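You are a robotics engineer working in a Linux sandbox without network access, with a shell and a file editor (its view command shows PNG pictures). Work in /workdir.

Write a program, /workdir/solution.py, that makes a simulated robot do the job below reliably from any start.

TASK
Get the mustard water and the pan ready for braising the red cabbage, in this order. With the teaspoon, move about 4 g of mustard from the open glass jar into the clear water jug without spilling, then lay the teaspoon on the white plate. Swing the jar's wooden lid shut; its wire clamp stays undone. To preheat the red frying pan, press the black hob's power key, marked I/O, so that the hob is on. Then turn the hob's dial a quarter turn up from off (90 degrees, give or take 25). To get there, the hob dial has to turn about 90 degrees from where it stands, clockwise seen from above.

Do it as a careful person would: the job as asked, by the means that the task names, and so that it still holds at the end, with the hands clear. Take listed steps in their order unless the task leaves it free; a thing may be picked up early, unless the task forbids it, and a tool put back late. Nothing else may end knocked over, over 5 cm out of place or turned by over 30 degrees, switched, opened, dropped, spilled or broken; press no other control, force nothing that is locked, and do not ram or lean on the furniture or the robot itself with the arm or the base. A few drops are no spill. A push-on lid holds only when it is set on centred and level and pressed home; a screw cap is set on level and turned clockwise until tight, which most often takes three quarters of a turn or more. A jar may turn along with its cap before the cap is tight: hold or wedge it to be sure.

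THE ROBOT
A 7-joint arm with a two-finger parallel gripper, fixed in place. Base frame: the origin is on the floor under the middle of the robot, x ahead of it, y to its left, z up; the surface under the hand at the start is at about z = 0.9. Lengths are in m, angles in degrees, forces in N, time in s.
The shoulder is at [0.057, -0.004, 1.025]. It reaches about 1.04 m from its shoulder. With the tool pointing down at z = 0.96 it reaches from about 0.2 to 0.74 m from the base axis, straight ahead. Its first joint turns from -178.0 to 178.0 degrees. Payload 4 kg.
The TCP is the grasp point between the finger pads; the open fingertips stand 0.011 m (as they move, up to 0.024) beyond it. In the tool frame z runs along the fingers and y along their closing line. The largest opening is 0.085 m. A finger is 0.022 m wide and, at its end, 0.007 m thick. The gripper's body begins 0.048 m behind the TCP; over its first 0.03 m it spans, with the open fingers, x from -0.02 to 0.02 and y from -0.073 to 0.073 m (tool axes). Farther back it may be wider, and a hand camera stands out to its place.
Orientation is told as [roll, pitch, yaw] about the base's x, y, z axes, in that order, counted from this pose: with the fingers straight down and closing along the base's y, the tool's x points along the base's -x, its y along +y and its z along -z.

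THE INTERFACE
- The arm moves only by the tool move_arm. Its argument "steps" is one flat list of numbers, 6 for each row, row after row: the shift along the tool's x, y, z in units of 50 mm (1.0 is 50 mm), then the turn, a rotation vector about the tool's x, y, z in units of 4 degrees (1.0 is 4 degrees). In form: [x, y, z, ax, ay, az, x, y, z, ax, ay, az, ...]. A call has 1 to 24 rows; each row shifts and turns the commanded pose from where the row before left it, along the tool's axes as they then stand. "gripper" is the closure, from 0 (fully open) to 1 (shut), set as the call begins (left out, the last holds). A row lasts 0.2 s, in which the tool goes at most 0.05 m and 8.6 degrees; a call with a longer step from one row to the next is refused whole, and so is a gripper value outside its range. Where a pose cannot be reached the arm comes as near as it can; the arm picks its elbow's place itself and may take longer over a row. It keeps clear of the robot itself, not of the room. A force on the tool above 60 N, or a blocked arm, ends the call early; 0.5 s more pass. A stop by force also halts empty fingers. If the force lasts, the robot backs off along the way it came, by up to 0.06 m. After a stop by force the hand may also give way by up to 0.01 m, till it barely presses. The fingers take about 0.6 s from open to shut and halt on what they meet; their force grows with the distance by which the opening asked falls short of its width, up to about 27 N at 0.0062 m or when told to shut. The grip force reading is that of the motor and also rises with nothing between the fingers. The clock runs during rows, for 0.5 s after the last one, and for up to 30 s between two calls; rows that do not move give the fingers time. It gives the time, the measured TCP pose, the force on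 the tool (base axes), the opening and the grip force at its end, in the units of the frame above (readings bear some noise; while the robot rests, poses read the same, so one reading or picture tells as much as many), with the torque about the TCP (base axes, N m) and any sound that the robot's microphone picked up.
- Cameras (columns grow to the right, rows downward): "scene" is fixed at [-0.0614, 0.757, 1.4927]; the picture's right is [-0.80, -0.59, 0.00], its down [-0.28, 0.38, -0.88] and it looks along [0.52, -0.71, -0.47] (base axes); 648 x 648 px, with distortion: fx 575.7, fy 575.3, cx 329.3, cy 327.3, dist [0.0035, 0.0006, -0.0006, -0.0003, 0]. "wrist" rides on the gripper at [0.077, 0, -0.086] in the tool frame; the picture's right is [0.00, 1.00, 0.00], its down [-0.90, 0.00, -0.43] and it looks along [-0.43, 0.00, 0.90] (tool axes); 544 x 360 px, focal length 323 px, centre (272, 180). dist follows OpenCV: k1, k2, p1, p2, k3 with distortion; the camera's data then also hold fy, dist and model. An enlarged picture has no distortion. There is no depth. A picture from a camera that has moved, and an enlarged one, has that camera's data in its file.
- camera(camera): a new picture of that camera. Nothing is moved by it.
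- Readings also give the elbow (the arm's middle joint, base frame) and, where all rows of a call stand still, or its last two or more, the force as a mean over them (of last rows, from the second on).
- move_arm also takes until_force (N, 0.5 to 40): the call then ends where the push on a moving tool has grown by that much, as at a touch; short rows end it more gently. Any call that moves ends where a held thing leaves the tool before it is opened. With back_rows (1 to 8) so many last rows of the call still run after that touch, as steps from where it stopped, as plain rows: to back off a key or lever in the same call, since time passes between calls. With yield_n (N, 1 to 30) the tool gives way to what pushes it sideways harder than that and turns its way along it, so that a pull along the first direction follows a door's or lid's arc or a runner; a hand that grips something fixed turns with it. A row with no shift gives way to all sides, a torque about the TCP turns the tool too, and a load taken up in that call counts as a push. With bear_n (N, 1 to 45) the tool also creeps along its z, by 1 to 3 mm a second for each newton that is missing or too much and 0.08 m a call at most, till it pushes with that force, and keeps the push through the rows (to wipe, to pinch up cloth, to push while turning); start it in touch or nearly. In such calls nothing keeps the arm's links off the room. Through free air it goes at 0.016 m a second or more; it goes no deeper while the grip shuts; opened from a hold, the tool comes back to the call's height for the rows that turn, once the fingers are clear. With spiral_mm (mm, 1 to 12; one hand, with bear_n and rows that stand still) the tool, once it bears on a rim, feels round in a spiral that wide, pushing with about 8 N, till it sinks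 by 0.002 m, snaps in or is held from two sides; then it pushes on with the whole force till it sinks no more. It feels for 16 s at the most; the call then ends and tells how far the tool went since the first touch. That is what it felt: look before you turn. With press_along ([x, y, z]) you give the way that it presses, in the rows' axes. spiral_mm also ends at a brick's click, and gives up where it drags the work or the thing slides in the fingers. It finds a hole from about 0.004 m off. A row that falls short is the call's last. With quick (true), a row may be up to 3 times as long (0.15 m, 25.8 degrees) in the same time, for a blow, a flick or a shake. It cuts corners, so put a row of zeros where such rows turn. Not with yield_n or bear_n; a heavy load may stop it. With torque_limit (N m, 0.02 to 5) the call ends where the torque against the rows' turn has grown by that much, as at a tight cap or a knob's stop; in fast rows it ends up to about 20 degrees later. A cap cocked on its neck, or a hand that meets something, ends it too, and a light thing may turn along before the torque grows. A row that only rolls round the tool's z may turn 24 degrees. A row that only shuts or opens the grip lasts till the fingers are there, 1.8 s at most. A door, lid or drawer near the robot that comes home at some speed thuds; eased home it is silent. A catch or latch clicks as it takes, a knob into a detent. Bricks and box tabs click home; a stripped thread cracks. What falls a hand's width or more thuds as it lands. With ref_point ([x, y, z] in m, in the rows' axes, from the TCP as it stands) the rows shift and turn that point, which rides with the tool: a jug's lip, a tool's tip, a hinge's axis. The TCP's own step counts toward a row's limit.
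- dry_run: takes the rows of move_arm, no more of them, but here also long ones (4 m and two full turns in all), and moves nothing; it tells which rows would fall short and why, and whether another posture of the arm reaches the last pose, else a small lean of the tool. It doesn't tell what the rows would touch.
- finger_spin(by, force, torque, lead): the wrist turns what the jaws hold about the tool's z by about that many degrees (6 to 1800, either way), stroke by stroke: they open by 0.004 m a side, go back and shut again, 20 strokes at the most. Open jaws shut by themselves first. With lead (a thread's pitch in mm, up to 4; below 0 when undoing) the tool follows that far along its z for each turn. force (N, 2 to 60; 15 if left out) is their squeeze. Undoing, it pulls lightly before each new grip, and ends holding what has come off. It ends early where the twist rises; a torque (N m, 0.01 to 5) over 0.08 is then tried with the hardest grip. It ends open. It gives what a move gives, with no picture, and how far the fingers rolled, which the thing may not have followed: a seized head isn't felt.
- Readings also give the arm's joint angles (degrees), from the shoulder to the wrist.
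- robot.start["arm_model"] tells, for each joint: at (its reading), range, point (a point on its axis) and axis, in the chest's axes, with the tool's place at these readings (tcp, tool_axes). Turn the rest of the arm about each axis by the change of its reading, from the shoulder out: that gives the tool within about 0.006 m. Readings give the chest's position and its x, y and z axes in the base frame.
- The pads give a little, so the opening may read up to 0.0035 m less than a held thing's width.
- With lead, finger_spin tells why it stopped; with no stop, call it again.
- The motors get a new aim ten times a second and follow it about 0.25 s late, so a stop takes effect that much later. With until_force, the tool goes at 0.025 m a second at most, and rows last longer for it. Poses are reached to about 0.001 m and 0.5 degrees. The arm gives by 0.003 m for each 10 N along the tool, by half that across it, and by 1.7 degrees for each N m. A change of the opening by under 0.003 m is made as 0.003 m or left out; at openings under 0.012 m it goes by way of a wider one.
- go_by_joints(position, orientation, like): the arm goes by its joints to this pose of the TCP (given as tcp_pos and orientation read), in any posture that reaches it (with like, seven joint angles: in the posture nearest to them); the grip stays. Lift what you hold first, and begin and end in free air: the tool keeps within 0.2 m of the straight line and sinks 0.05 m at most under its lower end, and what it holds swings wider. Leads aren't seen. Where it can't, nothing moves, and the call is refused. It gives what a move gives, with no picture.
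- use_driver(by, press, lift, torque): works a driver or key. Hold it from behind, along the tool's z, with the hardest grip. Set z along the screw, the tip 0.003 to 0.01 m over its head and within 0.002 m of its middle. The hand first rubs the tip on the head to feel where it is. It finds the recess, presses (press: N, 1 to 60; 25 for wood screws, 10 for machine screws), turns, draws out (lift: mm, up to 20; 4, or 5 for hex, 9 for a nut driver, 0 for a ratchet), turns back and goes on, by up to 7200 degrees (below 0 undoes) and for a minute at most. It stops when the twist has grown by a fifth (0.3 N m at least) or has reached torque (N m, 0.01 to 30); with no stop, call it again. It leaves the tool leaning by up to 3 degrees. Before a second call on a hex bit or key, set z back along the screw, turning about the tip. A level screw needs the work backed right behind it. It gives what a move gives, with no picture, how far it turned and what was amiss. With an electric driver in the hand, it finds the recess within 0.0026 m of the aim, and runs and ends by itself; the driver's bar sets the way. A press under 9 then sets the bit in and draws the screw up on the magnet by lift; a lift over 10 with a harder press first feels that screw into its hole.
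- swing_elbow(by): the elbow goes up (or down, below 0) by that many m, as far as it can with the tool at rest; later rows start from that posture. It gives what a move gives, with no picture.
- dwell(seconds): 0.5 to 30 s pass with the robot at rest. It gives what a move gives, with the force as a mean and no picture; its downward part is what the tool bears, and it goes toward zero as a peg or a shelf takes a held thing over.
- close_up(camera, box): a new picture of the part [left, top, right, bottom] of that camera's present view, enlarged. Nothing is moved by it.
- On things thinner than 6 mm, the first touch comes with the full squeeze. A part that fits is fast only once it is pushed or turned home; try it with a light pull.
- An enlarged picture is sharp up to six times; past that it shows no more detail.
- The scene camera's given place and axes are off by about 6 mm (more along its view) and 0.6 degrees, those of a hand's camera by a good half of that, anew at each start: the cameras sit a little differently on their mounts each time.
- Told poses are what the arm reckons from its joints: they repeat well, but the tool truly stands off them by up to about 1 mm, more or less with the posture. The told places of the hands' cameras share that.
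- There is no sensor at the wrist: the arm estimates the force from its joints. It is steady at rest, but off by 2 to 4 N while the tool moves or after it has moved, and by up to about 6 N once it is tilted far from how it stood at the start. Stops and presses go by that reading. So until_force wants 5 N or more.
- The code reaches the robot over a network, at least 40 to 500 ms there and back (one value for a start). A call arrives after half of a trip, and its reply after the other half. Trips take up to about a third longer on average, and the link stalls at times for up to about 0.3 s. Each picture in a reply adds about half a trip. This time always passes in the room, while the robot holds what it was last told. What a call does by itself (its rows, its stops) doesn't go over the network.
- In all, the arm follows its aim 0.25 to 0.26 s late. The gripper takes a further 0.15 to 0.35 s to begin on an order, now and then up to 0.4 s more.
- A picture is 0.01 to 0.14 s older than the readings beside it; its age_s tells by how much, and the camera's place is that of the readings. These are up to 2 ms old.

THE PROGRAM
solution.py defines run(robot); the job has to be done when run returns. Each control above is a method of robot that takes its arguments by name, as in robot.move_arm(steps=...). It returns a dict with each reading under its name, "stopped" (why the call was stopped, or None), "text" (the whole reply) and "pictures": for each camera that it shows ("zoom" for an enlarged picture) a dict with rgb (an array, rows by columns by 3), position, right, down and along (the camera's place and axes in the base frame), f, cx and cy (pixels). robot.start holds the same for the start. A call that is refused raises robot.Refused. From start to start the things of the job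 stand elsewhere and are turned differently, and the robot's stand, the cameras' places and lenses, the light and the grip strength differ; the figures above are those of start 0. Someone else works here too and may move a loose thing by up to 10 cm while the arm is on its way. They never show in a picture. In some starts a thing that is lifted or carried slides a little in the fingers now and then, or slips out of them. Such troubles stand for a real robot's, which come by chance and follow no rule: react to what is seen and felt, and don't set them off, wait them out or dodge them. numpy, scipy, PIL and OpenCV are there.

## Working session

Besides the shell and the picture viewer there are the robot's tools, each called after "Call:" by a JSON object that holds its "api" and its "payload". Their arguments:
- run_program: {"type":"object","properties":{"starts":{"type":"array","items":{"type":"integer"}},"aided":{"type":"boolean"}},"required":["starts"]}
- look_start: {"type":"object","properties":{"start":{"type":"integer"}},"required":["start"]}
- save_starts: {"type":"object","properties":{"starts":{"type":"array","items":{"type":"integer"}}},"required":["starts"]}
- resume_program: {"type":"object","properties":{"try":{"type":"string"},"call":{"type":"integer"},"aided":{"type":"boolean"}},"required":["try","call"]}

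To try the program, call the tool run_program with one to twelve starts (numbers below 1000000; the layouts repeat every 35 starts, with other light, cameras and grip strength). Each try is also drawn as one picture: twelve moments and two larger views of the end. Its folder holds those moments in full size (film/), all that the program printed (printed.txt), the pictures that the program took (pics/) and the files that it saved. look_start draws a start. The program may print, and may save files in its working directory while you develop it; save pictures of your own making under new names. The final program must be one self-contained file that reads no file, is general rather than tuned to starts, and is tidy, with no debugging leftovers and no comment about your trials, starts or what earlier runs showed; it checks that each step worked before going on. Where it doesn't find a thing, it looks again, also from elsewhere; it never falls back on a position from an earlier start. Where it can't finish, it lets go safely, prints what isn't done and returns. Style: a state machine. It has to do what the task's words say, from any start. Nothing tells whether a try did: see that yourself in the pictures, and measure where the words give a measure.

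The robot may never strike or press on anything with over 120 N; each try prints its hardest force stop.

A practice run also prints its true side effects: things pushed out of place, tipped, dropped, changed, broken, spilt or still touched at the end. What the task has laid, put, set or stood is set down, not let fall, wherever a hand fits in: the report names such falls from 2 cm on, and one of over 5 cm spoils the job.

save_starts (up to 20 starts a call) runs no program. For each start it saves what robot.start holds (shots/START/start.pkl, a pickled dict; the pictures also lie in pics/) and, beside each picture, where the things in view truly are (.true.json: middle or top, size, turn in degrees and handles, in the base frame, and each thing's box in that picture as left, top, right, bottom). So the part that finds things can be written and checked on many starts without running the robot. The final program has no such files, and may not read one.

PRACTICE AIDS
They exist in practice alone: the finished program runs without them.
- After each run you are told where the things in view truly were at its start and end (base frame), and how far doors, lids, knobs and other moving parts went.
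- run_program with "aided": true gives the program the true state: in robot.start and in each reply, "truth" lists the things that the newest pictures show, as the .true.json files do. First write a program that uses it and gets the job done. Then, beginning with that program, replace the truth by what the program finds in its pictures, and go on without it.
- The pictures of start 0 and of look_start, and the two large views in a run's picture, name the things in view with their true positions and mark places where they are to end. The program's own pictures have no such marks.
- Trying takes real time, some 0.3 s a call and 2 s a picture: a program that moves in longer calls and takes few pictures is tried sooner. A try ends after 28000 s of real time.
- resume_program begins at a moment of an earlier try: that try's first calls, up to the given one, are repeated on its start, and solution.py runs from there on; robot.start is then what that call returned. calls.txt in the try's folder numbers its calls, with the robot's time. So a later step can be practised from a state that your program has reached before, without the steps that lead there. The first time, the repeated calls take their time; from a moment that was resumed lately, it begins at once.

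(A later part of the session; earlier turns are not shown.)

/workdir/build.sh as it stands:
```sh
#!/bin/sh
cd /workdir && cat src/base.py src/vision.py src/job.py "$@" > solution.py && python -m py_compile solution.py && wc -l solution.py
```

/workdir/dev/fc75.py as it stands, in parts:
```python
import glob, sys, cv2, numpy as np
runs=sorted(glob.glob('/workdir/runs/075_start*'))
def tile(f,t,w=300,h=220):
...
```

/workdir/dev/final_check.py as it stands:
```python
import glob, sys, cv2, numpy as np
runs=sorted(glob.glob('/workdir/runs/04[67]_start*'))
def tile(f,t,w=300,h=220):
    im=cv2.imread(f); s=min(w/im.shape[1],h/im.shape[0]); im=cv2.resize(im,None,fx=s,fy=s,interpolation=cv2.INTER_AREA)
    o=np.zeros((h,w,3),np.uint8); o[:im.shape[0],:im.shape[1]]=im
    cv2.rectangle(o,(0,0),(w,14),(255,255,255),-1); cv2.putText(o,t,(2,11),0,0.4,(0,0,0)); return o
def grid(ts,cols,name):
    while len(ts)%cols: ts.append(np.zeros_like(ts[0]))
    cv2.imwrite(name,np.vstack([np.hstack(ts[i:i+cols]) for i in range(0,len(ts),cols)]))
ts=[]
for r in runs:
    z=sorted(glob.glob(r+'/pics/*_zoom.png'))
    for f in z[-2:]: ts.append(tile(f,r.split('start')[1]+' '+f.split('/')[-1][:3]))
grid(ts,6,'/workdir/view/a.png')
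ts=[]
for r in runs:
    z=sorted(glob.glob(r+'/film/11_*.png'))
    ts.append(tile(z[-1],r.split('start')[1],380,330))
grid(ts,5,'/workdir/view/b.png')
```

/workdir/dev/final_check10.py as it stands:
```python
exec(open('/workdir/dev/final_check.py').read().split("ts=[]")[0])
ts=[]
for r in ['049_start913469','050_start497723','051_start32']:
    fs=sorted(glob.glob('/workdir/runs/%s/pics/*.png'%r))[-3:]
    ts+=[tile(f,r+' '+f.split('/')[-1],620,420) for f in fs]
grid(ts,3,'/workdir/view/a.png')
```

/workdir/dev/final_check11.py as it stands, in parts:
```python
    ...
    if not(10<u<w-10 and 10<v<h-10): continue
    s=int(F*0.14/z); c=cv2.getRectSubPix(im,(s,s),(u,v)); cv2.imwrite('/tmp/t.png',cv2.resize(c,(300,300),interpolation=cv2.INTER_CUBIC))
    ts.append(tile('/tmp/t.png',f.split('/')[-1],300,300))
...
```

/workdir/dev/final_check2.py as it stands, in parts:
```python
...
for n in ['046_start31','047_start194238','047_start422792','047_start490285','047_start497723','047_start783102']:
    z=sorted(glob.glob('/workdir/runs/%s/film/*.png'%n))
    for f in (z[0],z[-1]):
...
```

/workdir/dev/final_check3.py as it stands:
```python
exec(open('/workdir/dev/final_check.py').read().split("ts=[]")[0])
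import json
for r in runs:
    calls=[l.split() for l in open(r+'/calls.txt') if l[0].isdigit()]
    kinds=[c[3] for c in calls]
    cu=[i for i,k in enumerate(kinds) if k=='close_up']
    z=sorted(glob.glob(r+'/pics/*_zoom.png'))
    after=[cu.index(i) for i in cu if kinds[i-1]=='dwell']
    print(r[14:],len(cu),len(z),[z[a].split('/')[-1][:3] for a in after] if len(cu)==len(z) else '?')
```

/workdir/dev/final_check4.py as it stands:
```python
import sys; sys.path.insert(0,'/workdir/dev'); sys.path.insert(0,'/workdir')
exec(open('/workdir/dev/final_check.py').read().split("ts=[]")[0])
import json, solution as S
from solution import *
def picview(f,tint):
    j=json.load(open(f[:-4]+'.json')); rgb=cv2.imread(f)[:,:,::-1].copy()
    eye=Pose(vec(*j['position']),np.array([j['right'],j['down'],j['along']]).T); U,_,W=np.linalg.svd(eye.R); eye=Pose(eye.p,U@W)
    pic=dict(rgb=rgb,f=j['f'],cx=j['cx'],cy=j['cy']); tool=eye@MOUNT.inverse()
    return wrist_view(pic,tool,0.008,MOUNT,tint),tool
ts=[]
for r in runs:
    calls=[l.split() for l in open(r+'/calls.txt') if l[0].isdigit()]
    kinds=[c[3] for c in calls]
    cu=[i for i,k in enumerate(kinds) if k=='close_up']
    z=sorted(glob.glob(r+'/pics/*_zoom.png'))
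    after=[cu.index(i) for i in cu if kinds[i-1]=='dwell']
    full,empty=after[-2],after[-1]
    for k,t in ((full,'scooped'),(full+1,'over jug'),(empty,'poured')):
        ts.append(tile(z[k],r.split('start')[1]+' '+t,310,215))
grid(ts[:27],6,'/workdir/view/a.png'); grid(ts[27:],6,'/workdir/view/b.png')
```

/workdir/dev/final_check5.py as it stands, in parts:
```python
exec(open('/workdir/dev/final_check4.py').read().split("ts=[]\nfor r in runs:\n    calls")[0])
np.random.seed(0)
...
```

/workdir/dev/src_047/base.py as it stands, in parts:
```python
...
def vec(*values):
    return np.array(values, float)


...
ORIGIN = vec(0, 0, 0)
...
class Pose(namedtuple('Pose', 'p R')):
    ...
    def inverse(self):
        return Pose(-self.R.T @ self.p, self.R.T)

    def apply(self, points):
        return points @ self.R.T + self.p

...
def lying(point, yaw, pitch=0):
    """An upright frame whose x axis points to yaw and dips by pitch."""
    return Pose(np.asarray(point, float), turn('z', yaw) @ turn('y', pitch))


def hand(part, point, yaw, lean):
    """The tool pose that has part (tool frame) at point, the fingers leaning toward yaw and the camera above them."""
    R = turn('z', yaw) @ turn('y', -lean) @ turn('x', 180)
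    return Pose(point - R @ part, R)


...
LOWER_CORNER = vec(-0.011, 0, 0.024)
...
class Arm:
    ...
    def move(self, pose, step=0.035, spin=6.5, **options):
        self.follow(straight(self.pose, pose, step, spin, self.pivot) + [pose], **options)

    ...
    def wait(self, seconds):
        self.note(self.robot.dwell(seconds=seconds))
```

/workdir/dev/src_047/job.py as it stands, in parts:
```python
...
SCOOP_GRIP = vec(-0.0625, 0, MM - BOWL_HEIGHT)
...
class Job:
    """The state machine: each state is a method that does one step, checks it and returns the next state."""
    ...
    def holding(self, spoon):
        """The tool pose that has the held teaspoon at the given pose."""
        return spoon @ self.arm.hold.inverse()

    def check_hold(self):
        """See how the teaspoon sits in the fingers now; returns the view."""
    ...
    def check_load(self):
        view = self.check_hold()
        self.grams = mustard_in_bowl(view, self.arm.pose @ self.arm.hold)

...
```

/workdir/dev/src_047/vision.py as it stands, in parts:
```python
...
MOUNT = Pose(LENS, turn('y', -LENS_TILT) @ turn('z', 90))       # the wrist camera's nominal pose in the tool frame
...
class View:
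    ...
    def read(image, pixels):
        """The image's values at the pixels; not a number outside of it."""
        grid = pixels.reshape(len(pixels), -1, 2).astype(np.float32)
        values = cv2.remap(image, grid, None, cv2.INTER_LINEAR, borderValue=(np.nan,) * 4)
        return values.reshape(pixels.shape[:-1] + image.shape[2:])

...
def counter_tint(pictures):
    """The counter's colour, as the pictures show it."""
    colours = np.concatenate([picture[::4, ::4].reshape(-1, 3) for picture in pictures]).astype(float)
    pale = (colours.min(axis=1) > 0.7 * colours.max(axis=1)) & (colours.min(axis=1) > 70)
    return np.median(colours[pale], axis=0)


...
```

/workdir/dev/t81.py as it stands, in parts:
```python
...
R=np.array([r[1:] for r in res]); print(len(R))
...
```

View /workdir/view/a.png

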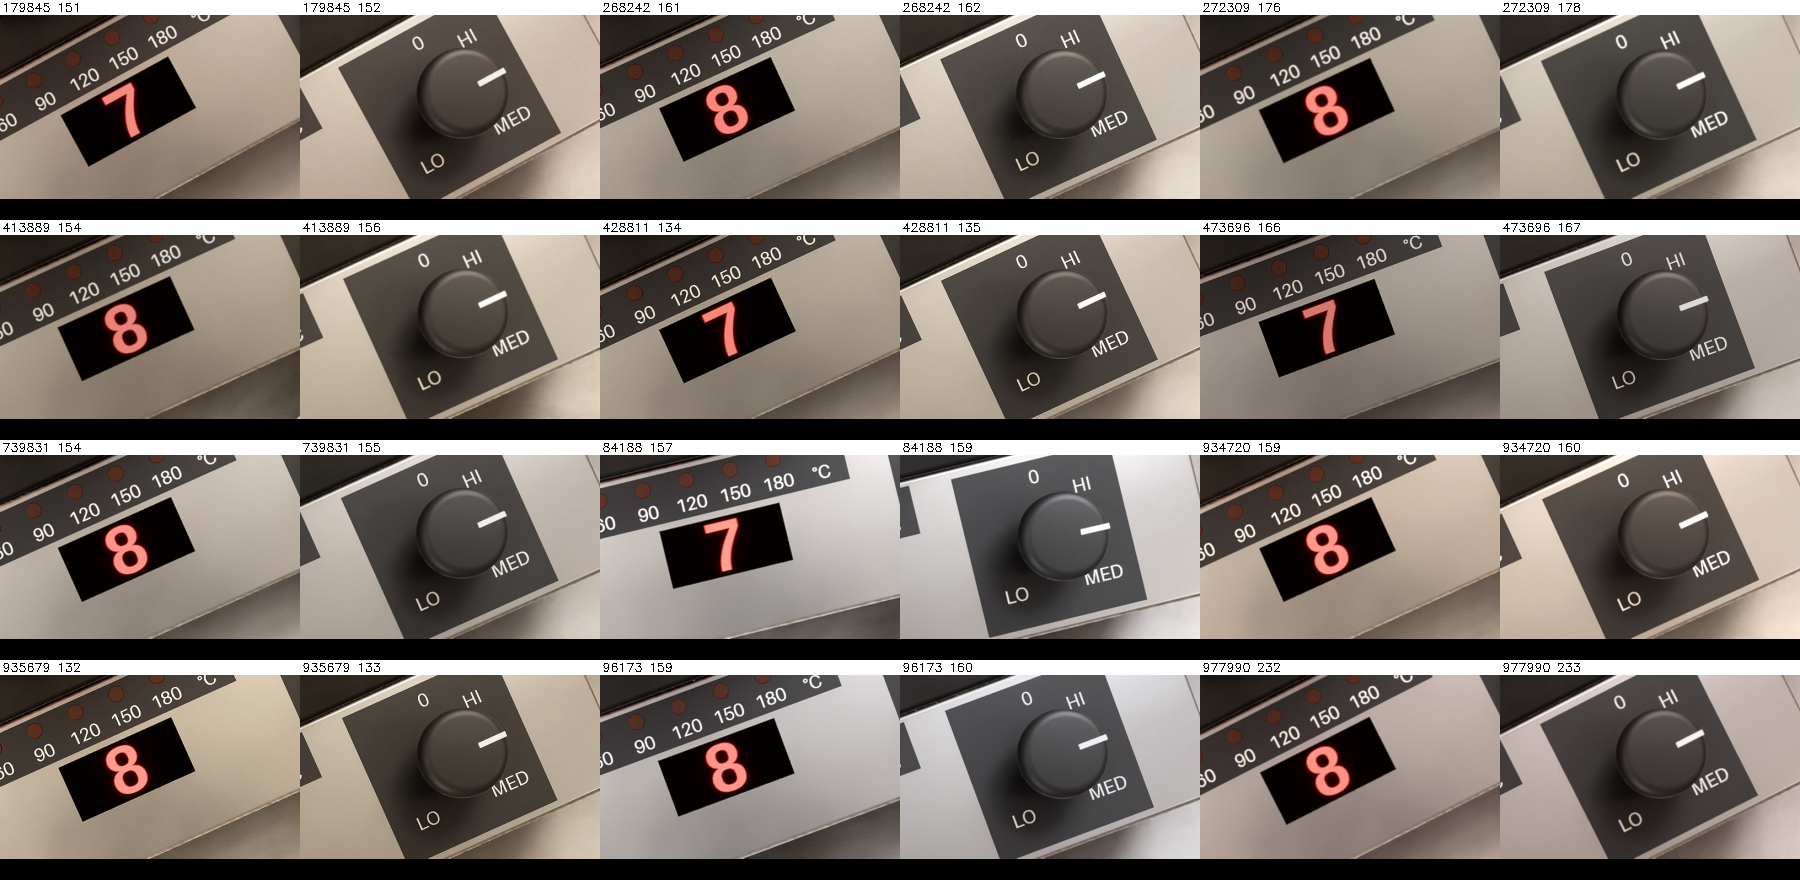

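View /workdir/view/b.png

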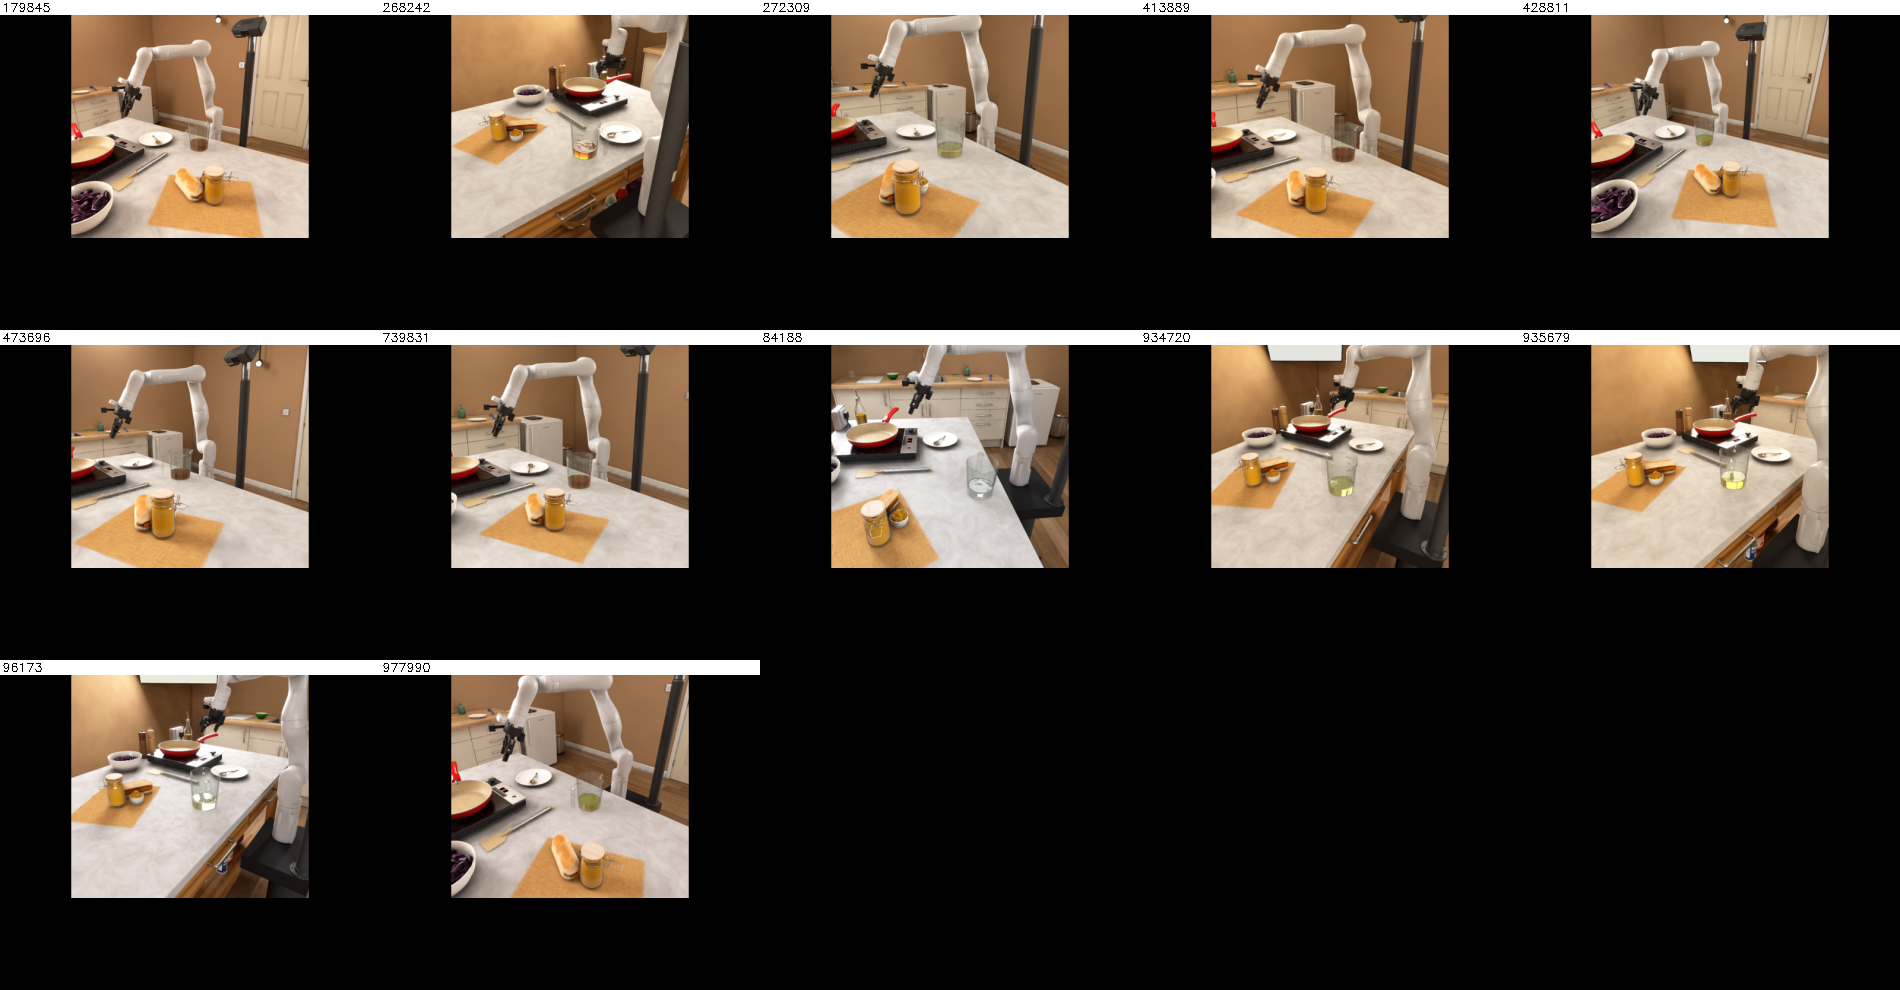

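```bash
cd /workdir && sed -i 's/04\[67\]_start/075_start/' dev/final_check.py && python3 dev/final_check5.py && python3 - <<'EOF'
exec(open('/workdir/dev/final_check4.py').read().replace("grid(ts[:27],6,'/workdir/view/a.png'); grid(ts[27:],6,'/workdir/view/b.png')","grid(ts,6,'/workdir/view/a.png')"))
ts=[]
for n in ['84188','96173','934720']:
    r='/workdir/runs/075_start'+n
    z=sorted(glob.glob(r+'/film/*.png'))
    for f in (z[0],z[-1]):
        im=cv2.imread(f); h,w=im.shape[:2]; im=im[int(h*.3):int(h*.85),int(w*.35):int(w*.8)]
        cv2.imwrite('/tmp/t.png',cv2.resize(im,None,fx=2,fy=2,interpolation=cv2.INTER_CUBIC)); ts.append(tile('/tmp/t.png',n+' '+f.split('/')[-1],500,400))
grid(ts,2,'/workdir/view/b.png')
EOF
```

```text
 179845  scooped 4.13 g (fit 0.57 pitch 1.3) | over jug 3.90 g (fit 0.67 pitch -0.0 roll 2.6) | poured 0.00 (fit 0.57)
 268242  scooped 4.02 g (fit 0.47 pitch 9.6) | over jug 3.92 g (fit 0.65 pitch 0.8 roll 2.3) | poured 0.00 (fit 0.54)
 272309  scooped 3.90 g (fit 0.64 pitch 1.9) | over jug 3.75 g (fit 0.65 pitch 1.9 roll 0.6) | poured 0.00 (fit 0.66)
 413889  scooped 4.27 g (fit 0.60 pitch 0.2) | over jug 3.99 g (fit 0.63 pitch 0.0 roll -0.3) | poured 0.00 (fit 0.59)
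 428811  scooped 3.90 g (fit 0.70 pitch 0.6) | over jug 2.24 g (fit 0.66 pitch 0.4 roll 0.6) | poured 0.00 (fit 0.63)
 473696  scooped 3.98 g (fit 0.66 pitch -1.1) | over jug 3.72 g (fit 0.65 pitch 1.6 roll -2.3) | poured 0.00 (fit 0.59)
 739831  scooped 4.29 g (fit 0.67 pitch 0.2) | over jug 2.78 g (fit 0.67 pitch -0.5 roll -1.7) | poured 0.00 (fit 0.64)
  84188  scooped 4.32 g (fit 0.62 pitch 0.5) | over jug 4.19 g (fit 0.61 pitch 4.5 roll -0.9) | poured 0.00 (fit 0.62)
 934720  scooped 3.55 g (fit 0.57 pitch 1.4) | over jug 1.79 g (fit 0.63 pitch -0.1 roll 1.2) | poured 0.00 (fit 0.58)
 935679  scooped 4.07 g (fit 0.72 pitch 0.4) | over jug 2.37 g (fit 0.65 pitch 0.1 roll -0.4) | poured 0.00 (fit 0.58)
  96173  scooped 3.94 g (fit 0.64 pitch -0.2) | over jug 3.42 g (fit 0.60 pitch -0.2 roll 0.4) | poured 0.00 (fit 0.56)
 977990  scooped 3.72 g (fit 0.53 pitch 6.1) | over jug 3.52 g (fit 0.61 pitch 3.6 roll 1.3) | poured 0.00 (fit 0.47)
```

View /workdir/view/a.png

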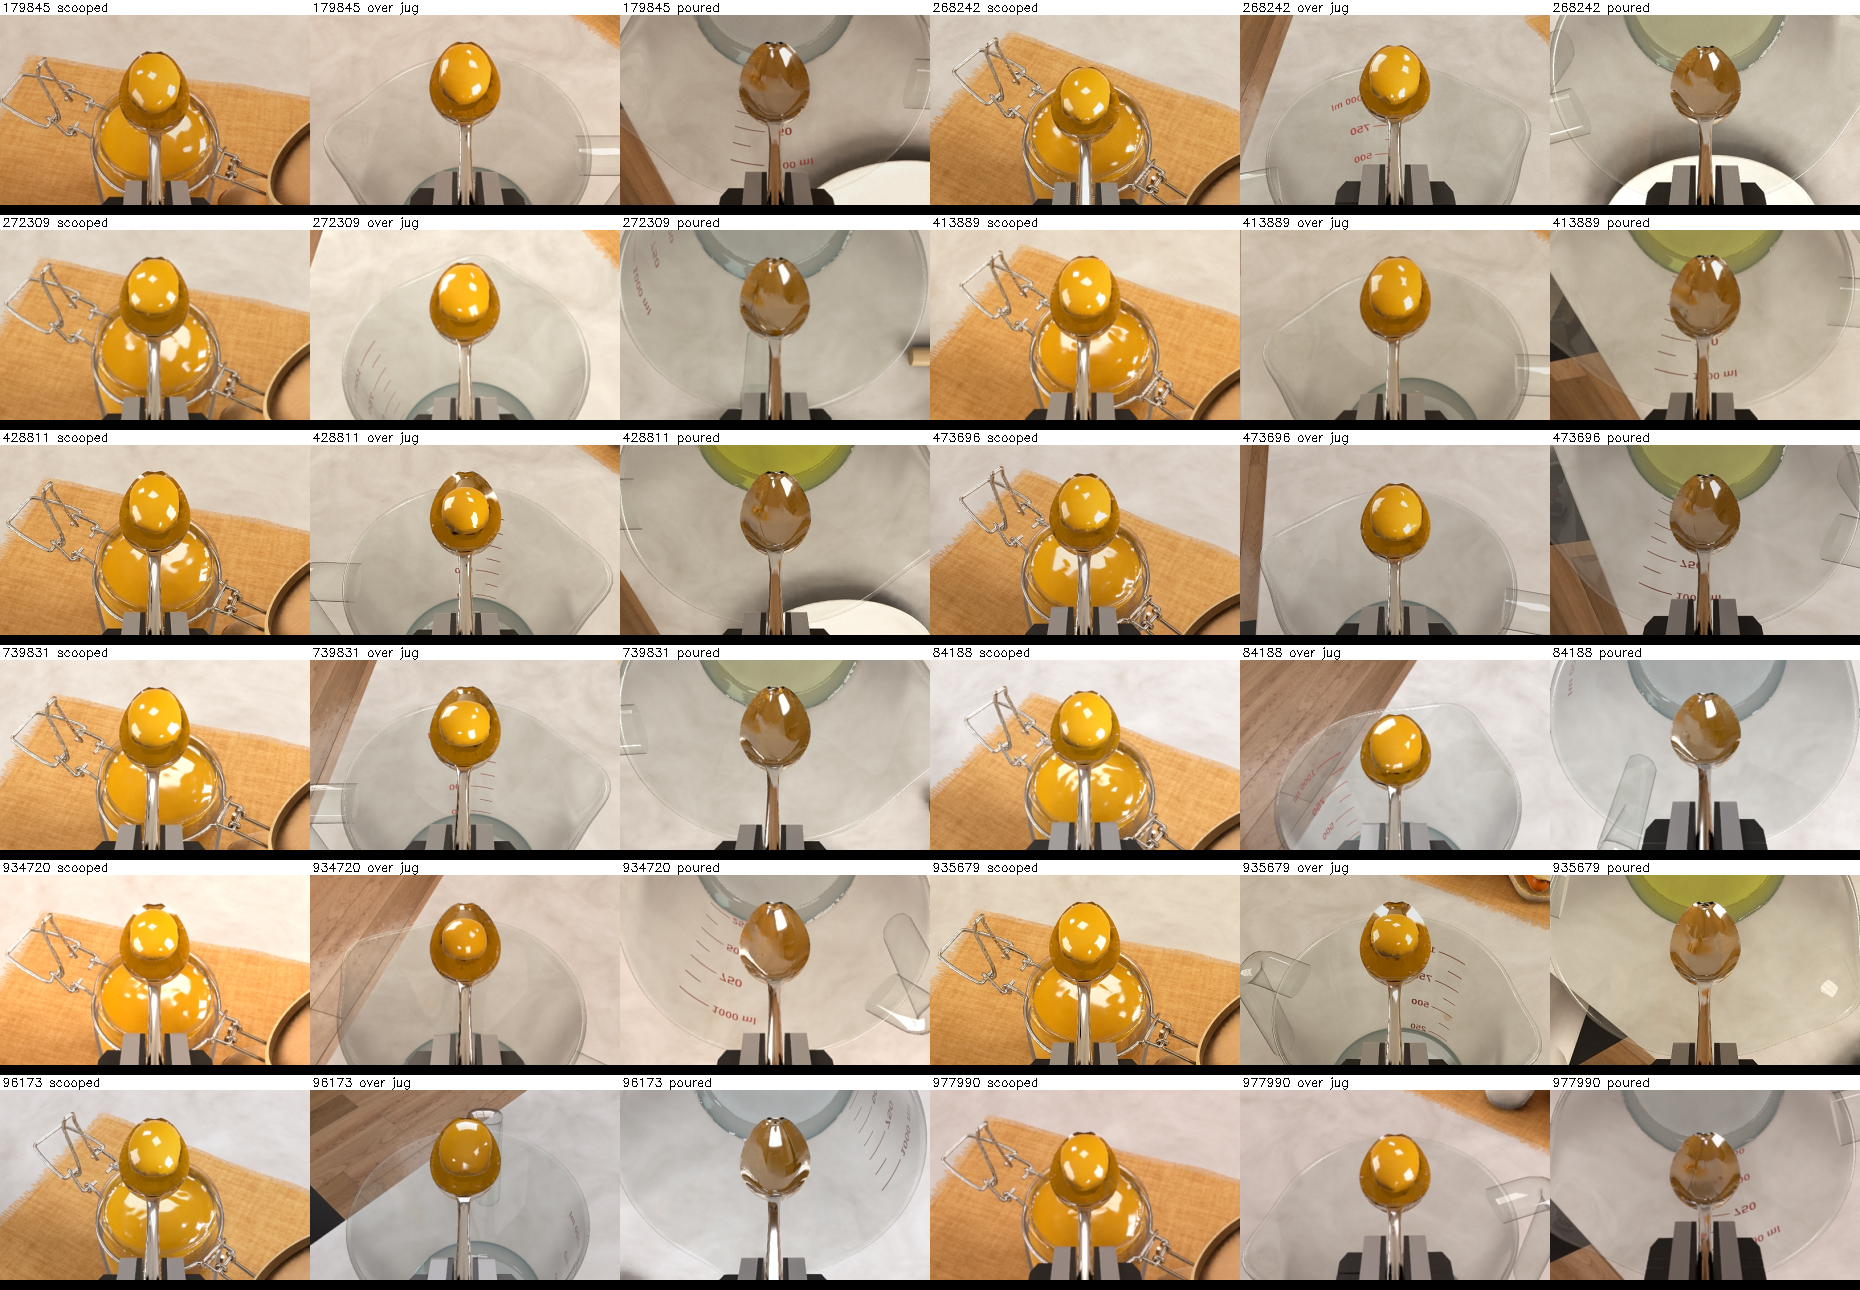

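View /workdir/view/b.png

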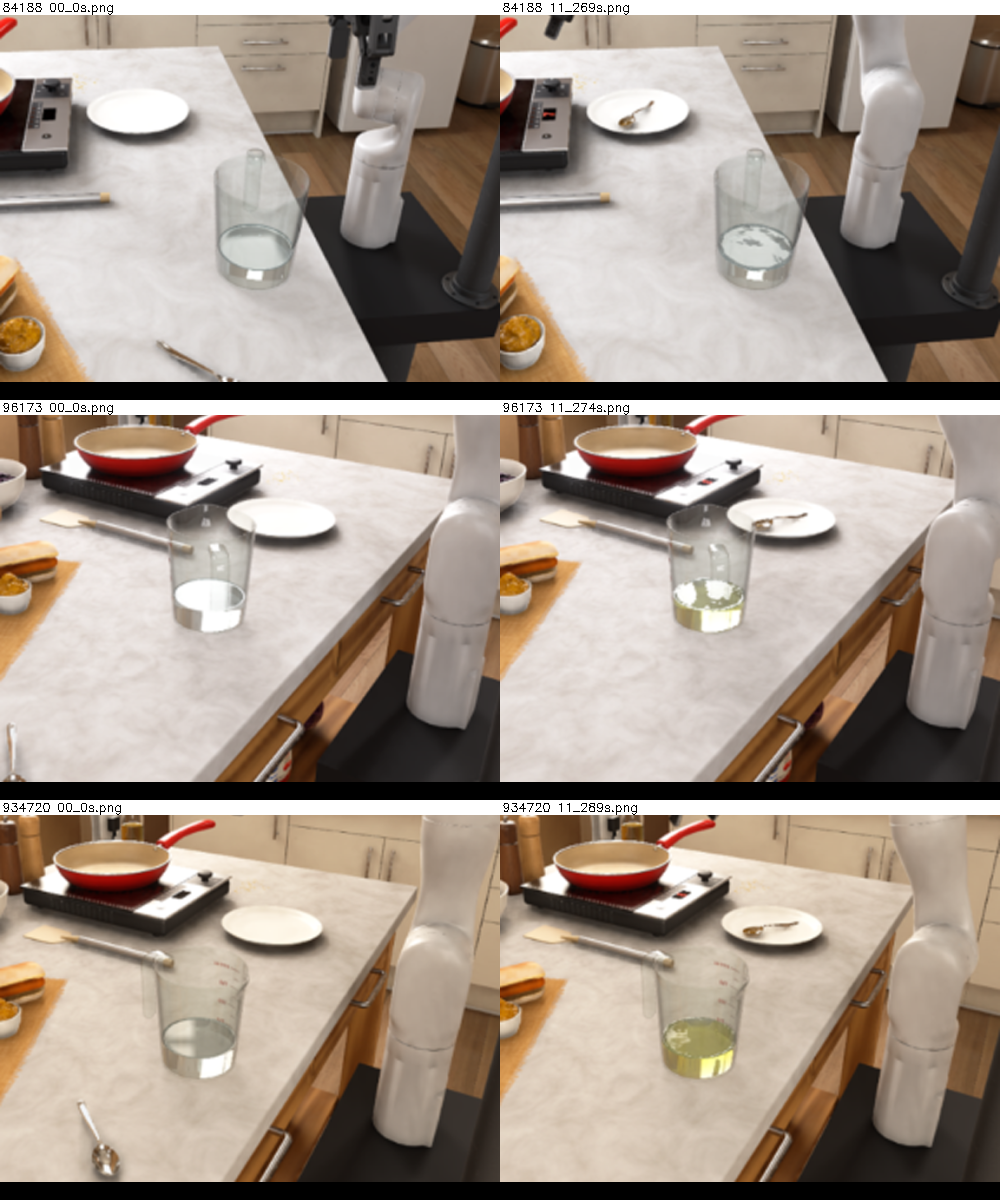

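```bash
cd /workdir && python3 dev/final_check3.py; ls runs | grep -E '^0(48|49|5[0-9])' | tr '\n' ' '; echo; tail -25 runs/049_start913469/solution.py; cat runs/049_start913469/printed.txt runs/050_start497723/printed.txt runs/051_start32/printed.txt; python3 dev/final_check10.py; cp view/a.png view/c.png; grep -n "" runs/075_start84188/calls.txt | sed -n 55,100p | cut -c1-90; ls runs/075_start84188/film
```

```text
075_start179845 24 24 ['077', '086']
075_start268242 24 24 ['082', '091']
075_start272309 28 28 ['099', '108']
075_start413889 24 24 ['080', '089']
075_start428811 22 22 ['057', '066']
075_start473696 24 24 ['082', '091']
075_start739831 24 24 ['079', '088']
075_start84188 24 24 ['081', '090']
075_start934720 24 24 ['085', '094']
075_start935679 22 22 ['055', '064']
075_start96173 24 24 ['080', '089']
075_start977990 36 36 ['162', '170']
048_start196401 049_start913469 050_start497723 051_start32 052_start30 053_start31 054_start33 055_start34 056_start174007 057_start194238 058_start422792 059_start448997 
def run(robot):
    robot.camera(camera='wrist')
    robot.close_up(camera='wrist', box=[272, 0, 544, 180])
    robot.close_up(camera='wrist', box=[272, 110, 544, 290])
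55:55 119.8 s move_arm
56:56 120.2 s close_up
57:57 121.0 s close_up
58:58 122.5 s move_arm
59:59 125.7 s move_arm
60:60 129.0 s dwell
61:61 133.2 s move_arm
62:62 135.0 s dwell
63:63 135.3 s close_up
64:64 141.8 s move_arm
65:65 143.2 s move_arm
66:66 143.5 s close_up
67:67 144.4 s camera
68:68 149.1 s move_arm
69:69 152.9 s dwell
70:70 153.2 s close_up
71:71 156.6 s move_arm
72:72 160.6 s move_arm
73:73 160.9 s close_up
74:74 161.9 s camera
75:75 165.3 s move_arm
76:76 165.6 s close_up
77:77 166.6 s camera
78:78 168.6 s move_arm
79:79 171.2 s move_arm
80:80 172.4 s move_arm
81:81 174.6 s move_arm
82:82 176.3 s move_arm
83:83 178.3 s move_arm
84:84 179.8 s move_arm
85:85 186.4 s go_by_joints
86:86 187.6 s move_arm
87:87 187.9 s camera
88:88 188.5 s close_up
89:89 195.0 s move_arm
90:90 195.3 s camera
91:91 195.9 s close_up
92:92 197.3 s move_arm
93:93 201.9 s go_by_joints
94:94 203.3 s move_arm
95:95 203.6 s close_up
96:96 205.8 s move_arm
97:97 207.7 s move_arm
98:98 213.3 s move_arm
99:99 215.1 s move_arm
100:100 216.5 s move_arm
00_0s.png
01_22s.png
02_47s.png
03_65s.png
04_82s.png
05_104s.png
06_117s.png
07_142s.png
08_171s.png
09_213s.png
10_239s.png
11_269s.png
```

View /workdir/view/c.png

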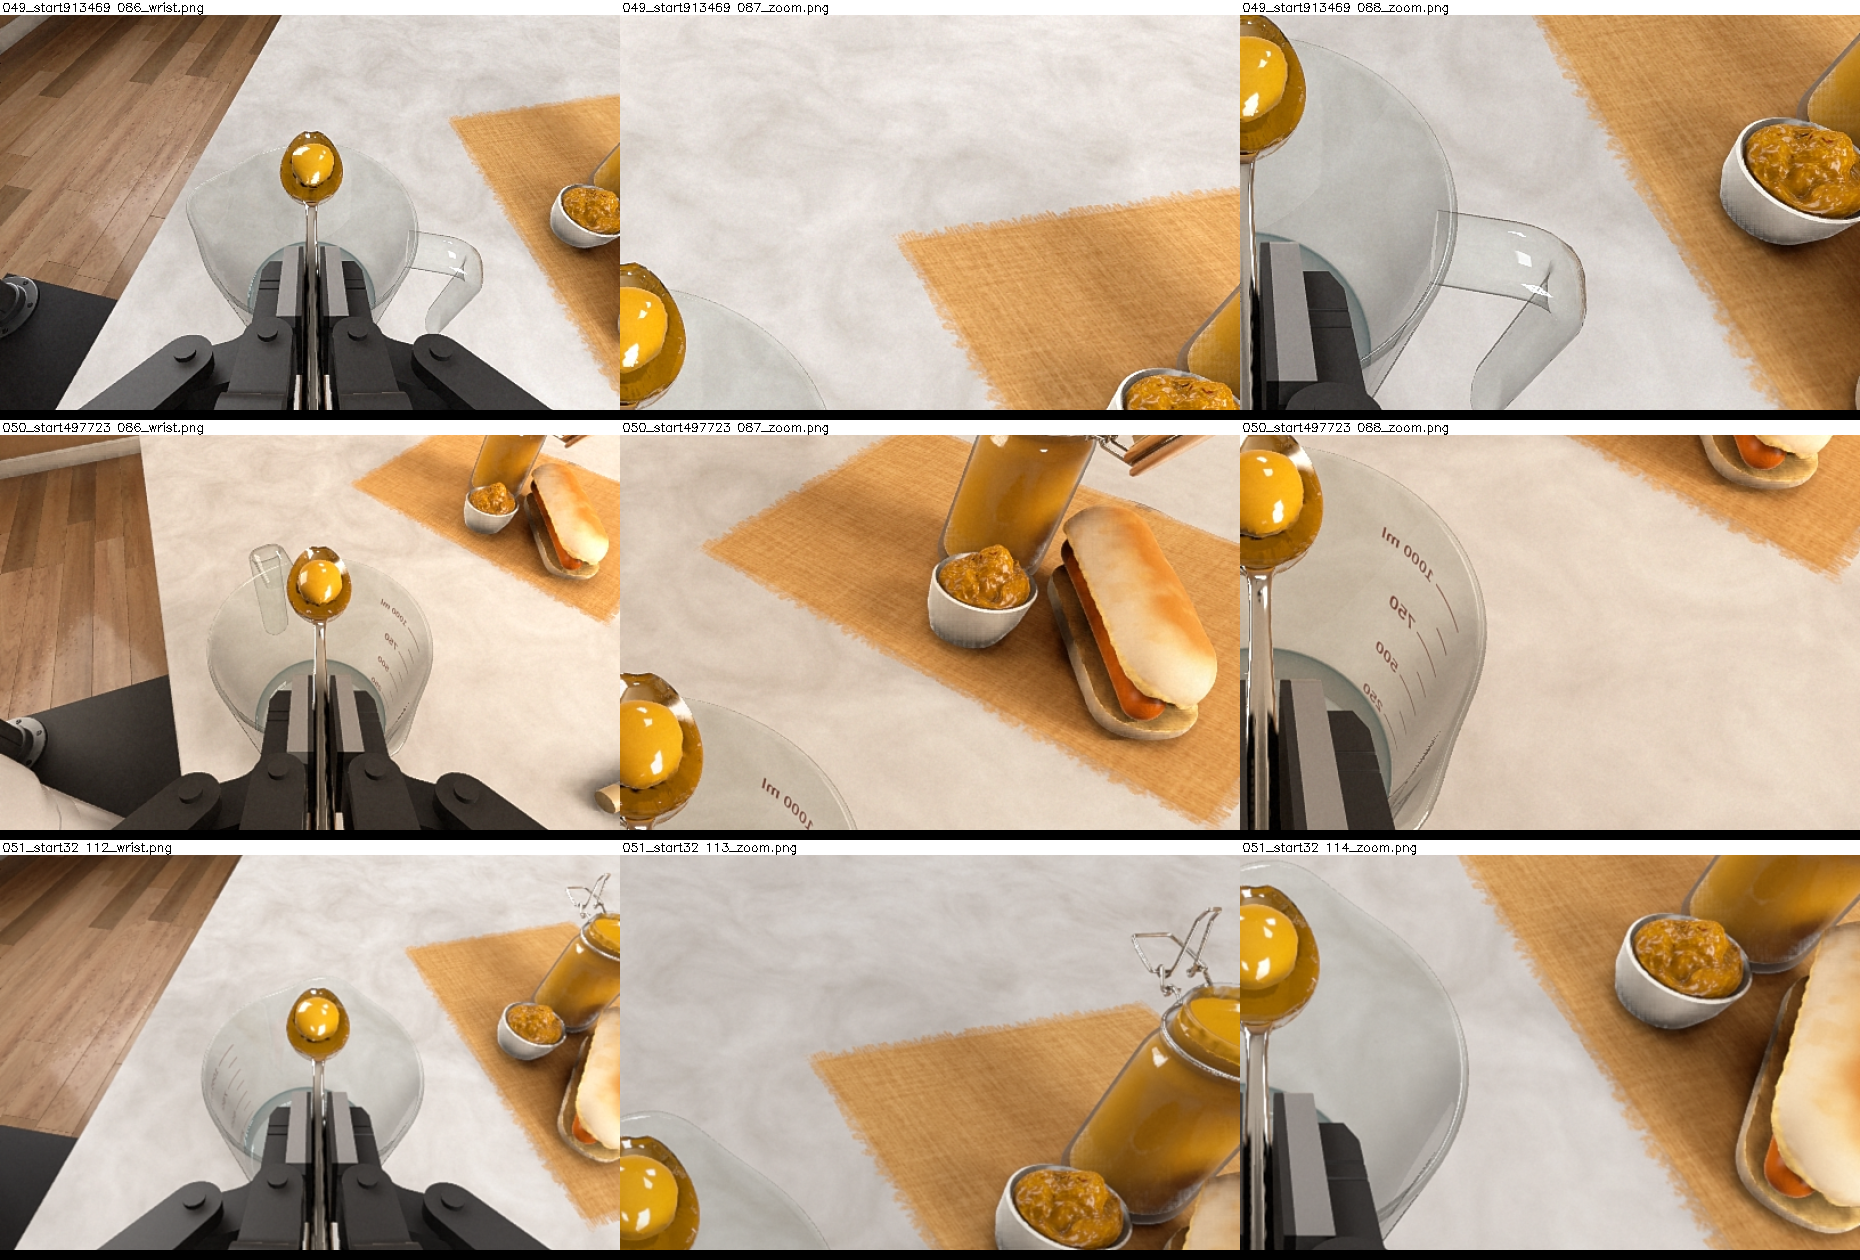

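```bash
cd /workdir && awk '/^def run\(robot\)/{c++} c>=1' runs/048_start196401/solution.py | tail -30; cat runs/048_start196401/printed.txt; sed -n 60,76p runs/075_start934720/calls.txt | cut -c1-60; ls runs/075_start934720/pics | grep png | sed -n 28,40p | tr '\n' ' '
```

```text
def run(robot):
    Job(robot).run()

def run(robot):
    job = Job(robot); arm, scene = job.arm, job.scene
    scene.mount = MOUNT
    scene.tint = counter_tint([robot.camera(camera='wrist')['pictures']['wrist']['rgb']])
    sp = lying(ORIGIN, 0)
    arm.hold = hand(LOWER_CORNER, sp.apply(SCOOP_GRIP), 0, 62).inverse() @ sp
    job.check_hold(); job.check_hold()
    def read(tag):
        job.check_load(); s = arm.pose @ arm.hold
        print(tag, '%.2f g' % job.grams, 'pitch %.1f' % -np.degrees(np.arcsin(s.R[2, 0])), flush=True)
    read('at once'); arm.wait(3); read('3 s'); arm.wait(10); read('13 s')
    s = arm.pose @ arm.hold
    for pitch in (8, 15, 22, 28):
        arm.move(job.holding(lying(s.p, s.yaw, pitch)), step=0.01, spin=3); arm.wait(2); read('tipped %d' % pitch)
        arm.move(job.holding(lying(s.p, s.yaw, 0)), step=0.01, spin=3); arm.wait(1); read('level again')
    for k in range(1, 5):
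        arm.move(job.holding(lying(s.p + k * vec(0.04, 0.06, 0), s.yaw, 0)), step=0.01); arm.wait(1)
        robot.camera(camera='wrist')
at once 3.05 g pitch 2.4
3 s 2.93 g pitch 1.7
13 s 3.11 g pitch 2.1
tipped 8 3.12 g pitch 7.4
level again 2.96 g pitch -0.3
tipped 15 3.27 g pitch 16.0
level again 2.94 g pitch -0.8
tipped 22 3.34 g pitch 22.2
level again 3.06 g pitch -0.8
tipped 28 3.43 g pitch 28.6
level again 3.33 g pitch 0.7
60 141.9 s close_up
61 143.3 s move_arm
62 146.5 s move_arm
63 149.9 s dwell
64 153.9 s move_arm
65 155.8 s dwell
66 156.1 s close_up
67 162.6 s move_arm
68 163.9 s move_arm
69 164.3 s close_up
70 165.3 s camera
71 169.8 s move_arm
72 173.7 s dwell
73 174.0 s close_up
74 177.5 s move_arm
75 179.0 s move_arm
76 185.6 s go_by_joints
101_wrist.png 103_zoom.png 104_wrist.png 114_wrist.png 115_zoom.png 119_wrist.png 120_zoom.png 123_zoom.png 131_zoom.png 133_wrist.png 134_zoom.png 137_wrist.png 144_wrist.png 
```

```bash
cd /workdir && cat > dev/x_h1.py <<'EOF'

def run(robot):
    job = Job(robot); arm, scene = job.arm, job.scene
    scene.mount = MOUNT
    scene.tint = counter_tint([robot.camera(camera='wrist')['pictures']['wrist']['rgb']])
    sp = lying(ORIGIN, 0)
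    arm.hold = hand(LOWER_CORNER, sp.apply(SCOOP_GRIP), 0, 62).inverse() @ sp
    job.check_hold(); job.check_hold()
    cam = robot.camera(camera='scene')['pictures']['scene']
    def side():
        d = (arm.pose @ arm.hold).p - np.array(cam['position']); z = d @ cam['along']
        u, v = cam['cx'] + cam['f'] * (d @ cam['right']) / z, cam['cy'] + cam['f'] * (d @ cam['down']) / z
        robot.close_up(camera='scene', box=[int(u - 35), int(v - 35), int(u + 35), int(v + 35)])
    def read(tag):
        job.check_load(); s = arm.pose @ arm.hold
        print(tag, '%.2f g' % job.grams, 'pitch %.1f' % -np.degrees(np.arcsin(s.R[2, 0])), flush=True)
    read('at once'); side()
    s = arm.pose @ arm.hold
    for pitch in (20, 28, 32, 35):
        arm.move(job.holding(lying(s.p, s.yaw, pitch)), step=0.01, spin=3); arm.wait(2); read('tipped %d' % pitch)
        arm.move(job.holding(lying(s.p, s.yaw, 0)), step=0.01, spin=3); arm.wait(1); read('level again')
    side()
    for k in range(1, 5):
        arm.move(job.holding(lying(s.p + k * vec(0.07, 0.04, 0.01), s.yaw, 0)), step=0.01); arm.wait(1)
        robot.camera(camera='wrist')
    read('last')
EOF
./build.sh dev/x_h1.py
```

```text
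1594 solution.py
```

Call:
{"api": "resume_program", "payload": {"try": "075_start934720", "call": 68}}

```text
start 934720: the program ran to its end; ended at 242 s after 44 calls; force stops 0; side effects: teaspoon is still touched; something was spilt; picture: runs/076_start934720/film.png
truly, at the start (base frame, m): teaspoon middle [0.343, 0.405, 0.907], turned 142.0 degrees; clip-top mustard jar middle [0.65, 0.351, 0.957], turned -76.0 degrees; water jug middle [0.327, 0.206, 0.972], turned -13.0 degrees; side plate middle [0.393, -0.252, 0.91], turned 13.0 degrees; wooden jar lid middle [0.67, 0.272, 1.022], turned to 125.0 degrees (shut 0.0, open 125.0); hob power key middle [0.587, -0.145, 0.952], slid to -0.0 (shut 0.0, open 0.002); hob dial middle [0.587, -0.335, 0.965], turned to 0.0 degrees (shut 0.0, open 235.0); silicone turner middle [0.647, -0.015, 0.908], turned 180.0 degrees
truly, at the end (base frame, m): teaspoon middle [0.611, 0.324, 1.125], turned 110.0 degrees; clip-top mustard jar middle [0.65, 0.351, 0.957], turned -76.0 degrees; water jug middle [0.327, 0.206, 0.972], turned -13.0 degrees; side plate middle [0.393, -0.252, 0.91], turned 13.0 degrees; wooden jar lid middle [0.67, 0.272, 1.022], turned to 125.0 degrees (shut 0.0, open 125.0); hob power key middle [0.587, -0.145, 0.952], slid to -0.0 (shut 0.0, open 0.002); hob dial middle [0.587, -0.335, 0.965], turned to 0.0 degrees (shut 0.0, open 235.0); wire clamp lever middle [0.637, 0.401, 1.017], turned to 154.6 degrees (shut 0.0, open 155.0); wire clamp loop middle [0.634, 0.413, 1.006], turned to 235.0 degrees (shut 0.0, open 235.0); wire clamp bow middle [0.63, 0.427, 1.007], slid to -0.0 (shut 0.0, open 0.009); heap of mustard middle [0.595, 0.294, 0.927]; hot dog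 bun middle [0.656, 0.24, 0.931]; frankfurter sausage middle [0.65, 0.247, 0.927]; little mustard dish middle [0.595, 0.293, 0.918], turned -92.0 degrees; burlap cloth middle [0.664, 0.329, 0.901], its own corners [[0.467, 0.436, 0.901], [0.617, 0.109, 0.901], [0.862, 0.222, 0.901], [0.715, 0.55, 0.901]], 100% lying open; silicone turner middle [0.647, -0.015, 0.908], turned 180.0 degrees
truly, parts that move: wooden jar lid turns from 0 (shut) to 125 (open) degrees: 125 at the start, 125 to 125 on the way, 125 at the end; hob power key slides from 0 (shut) to 2 (open) mm: -0 at the start, -0 to -0 on the way, -0 at the end; hob dial turns from 0 (shut) to 235 (open) degrees: 0 at the start, 0 to 0 on the way, 0 at the end; wire clamp lever turns from 0 (shut) to 155 (open) degrees: 155 at the start, 154.6 to 155 on the way, 154.6 at the end; wire clamp bow slides from 0 (shut) to 9 (open) mm: -0 at the start, -0 to -0 on the way, -0 at the end; wire clamp loop turns from 0 (shut) to 235 (open) degrees: 235 at the start, 235 to 235 on the way, 235 at the end; utensil drawer slides from 0 (shut) to 340 (open) mm: 0 at the start, 0 to 0 on the way, 0 at the end
at once 1.80 g pitch -0.2
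tipped 20 1.52 g pitch 21.0
level again 1.97 g pitch -1.0
tipped 28 1.67 g pitch 28.9
level again 2.11 g pitch -0.6
tipped 32 2.12 g pitch 32.5
level again 2.10 g pitch -0.3
tipped 35 1.47 g pitch 35.0
level again 1.27 g pitch -0.2
last 1.19 g pitch -0.1
```

```bash
cd /workdir && ls runs/076_start934720/pics | grep png | tr '\n' ' '; python3 - <<'EOF'
exec(open('/workdir/dev/final_check.py').read().split("ts=[]")[0])
r='/workdir/runs/076_start934720'
fs=sorted(glob.glob(r+'/pics/*.png'))
ts=[]
pre=['/workdir/runs/075_start934720/pics/085_zoom.png']
for f in pre+[f for f in fs if 'zoom' in f][-13:]:
    im=cv2.imread(f); h,w=im.shape[:2]
    if w!=h: im=im[int(h*.12):int(h*.68),int(w*.34):int(w*.66)]
    im=cv2.resize(im,None,fx=2,fy=2,interpolation=cv2.INTER_CUBIC)
    cv2.imwrite('/tmp/t.png',im); ts.append(tile('/tmp/t.png',f.split('/')[-1],270,300))
grid(ts,7,'/workdir/view/a.png')
w=[f for f in fs if 'wrist' in f][-4:]
grid([cv2.resize(tile(f,f.split('/')[-1],544,360),None,fx=1.6,fy=1.6,interpolation=cv2.INTER_CUBIC) for f in w],2,'/workdir/view/b.png')
EOF
```

```text
090_wrist.png 091_zoom.png 092_zoom.png 093_scene.png 094_zoom.png 095_zoom.png 098_zoom.png 102_zoom.png 105_zoom.png 109_zoom.png 112_zoom.png 116_zoom.png 119_zoom.png 123_zoom.png 124_zoom.png 127_wrist.png 131_wrist.png 134_wrist.png 138_wrist.png 139_zoom.png 
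```

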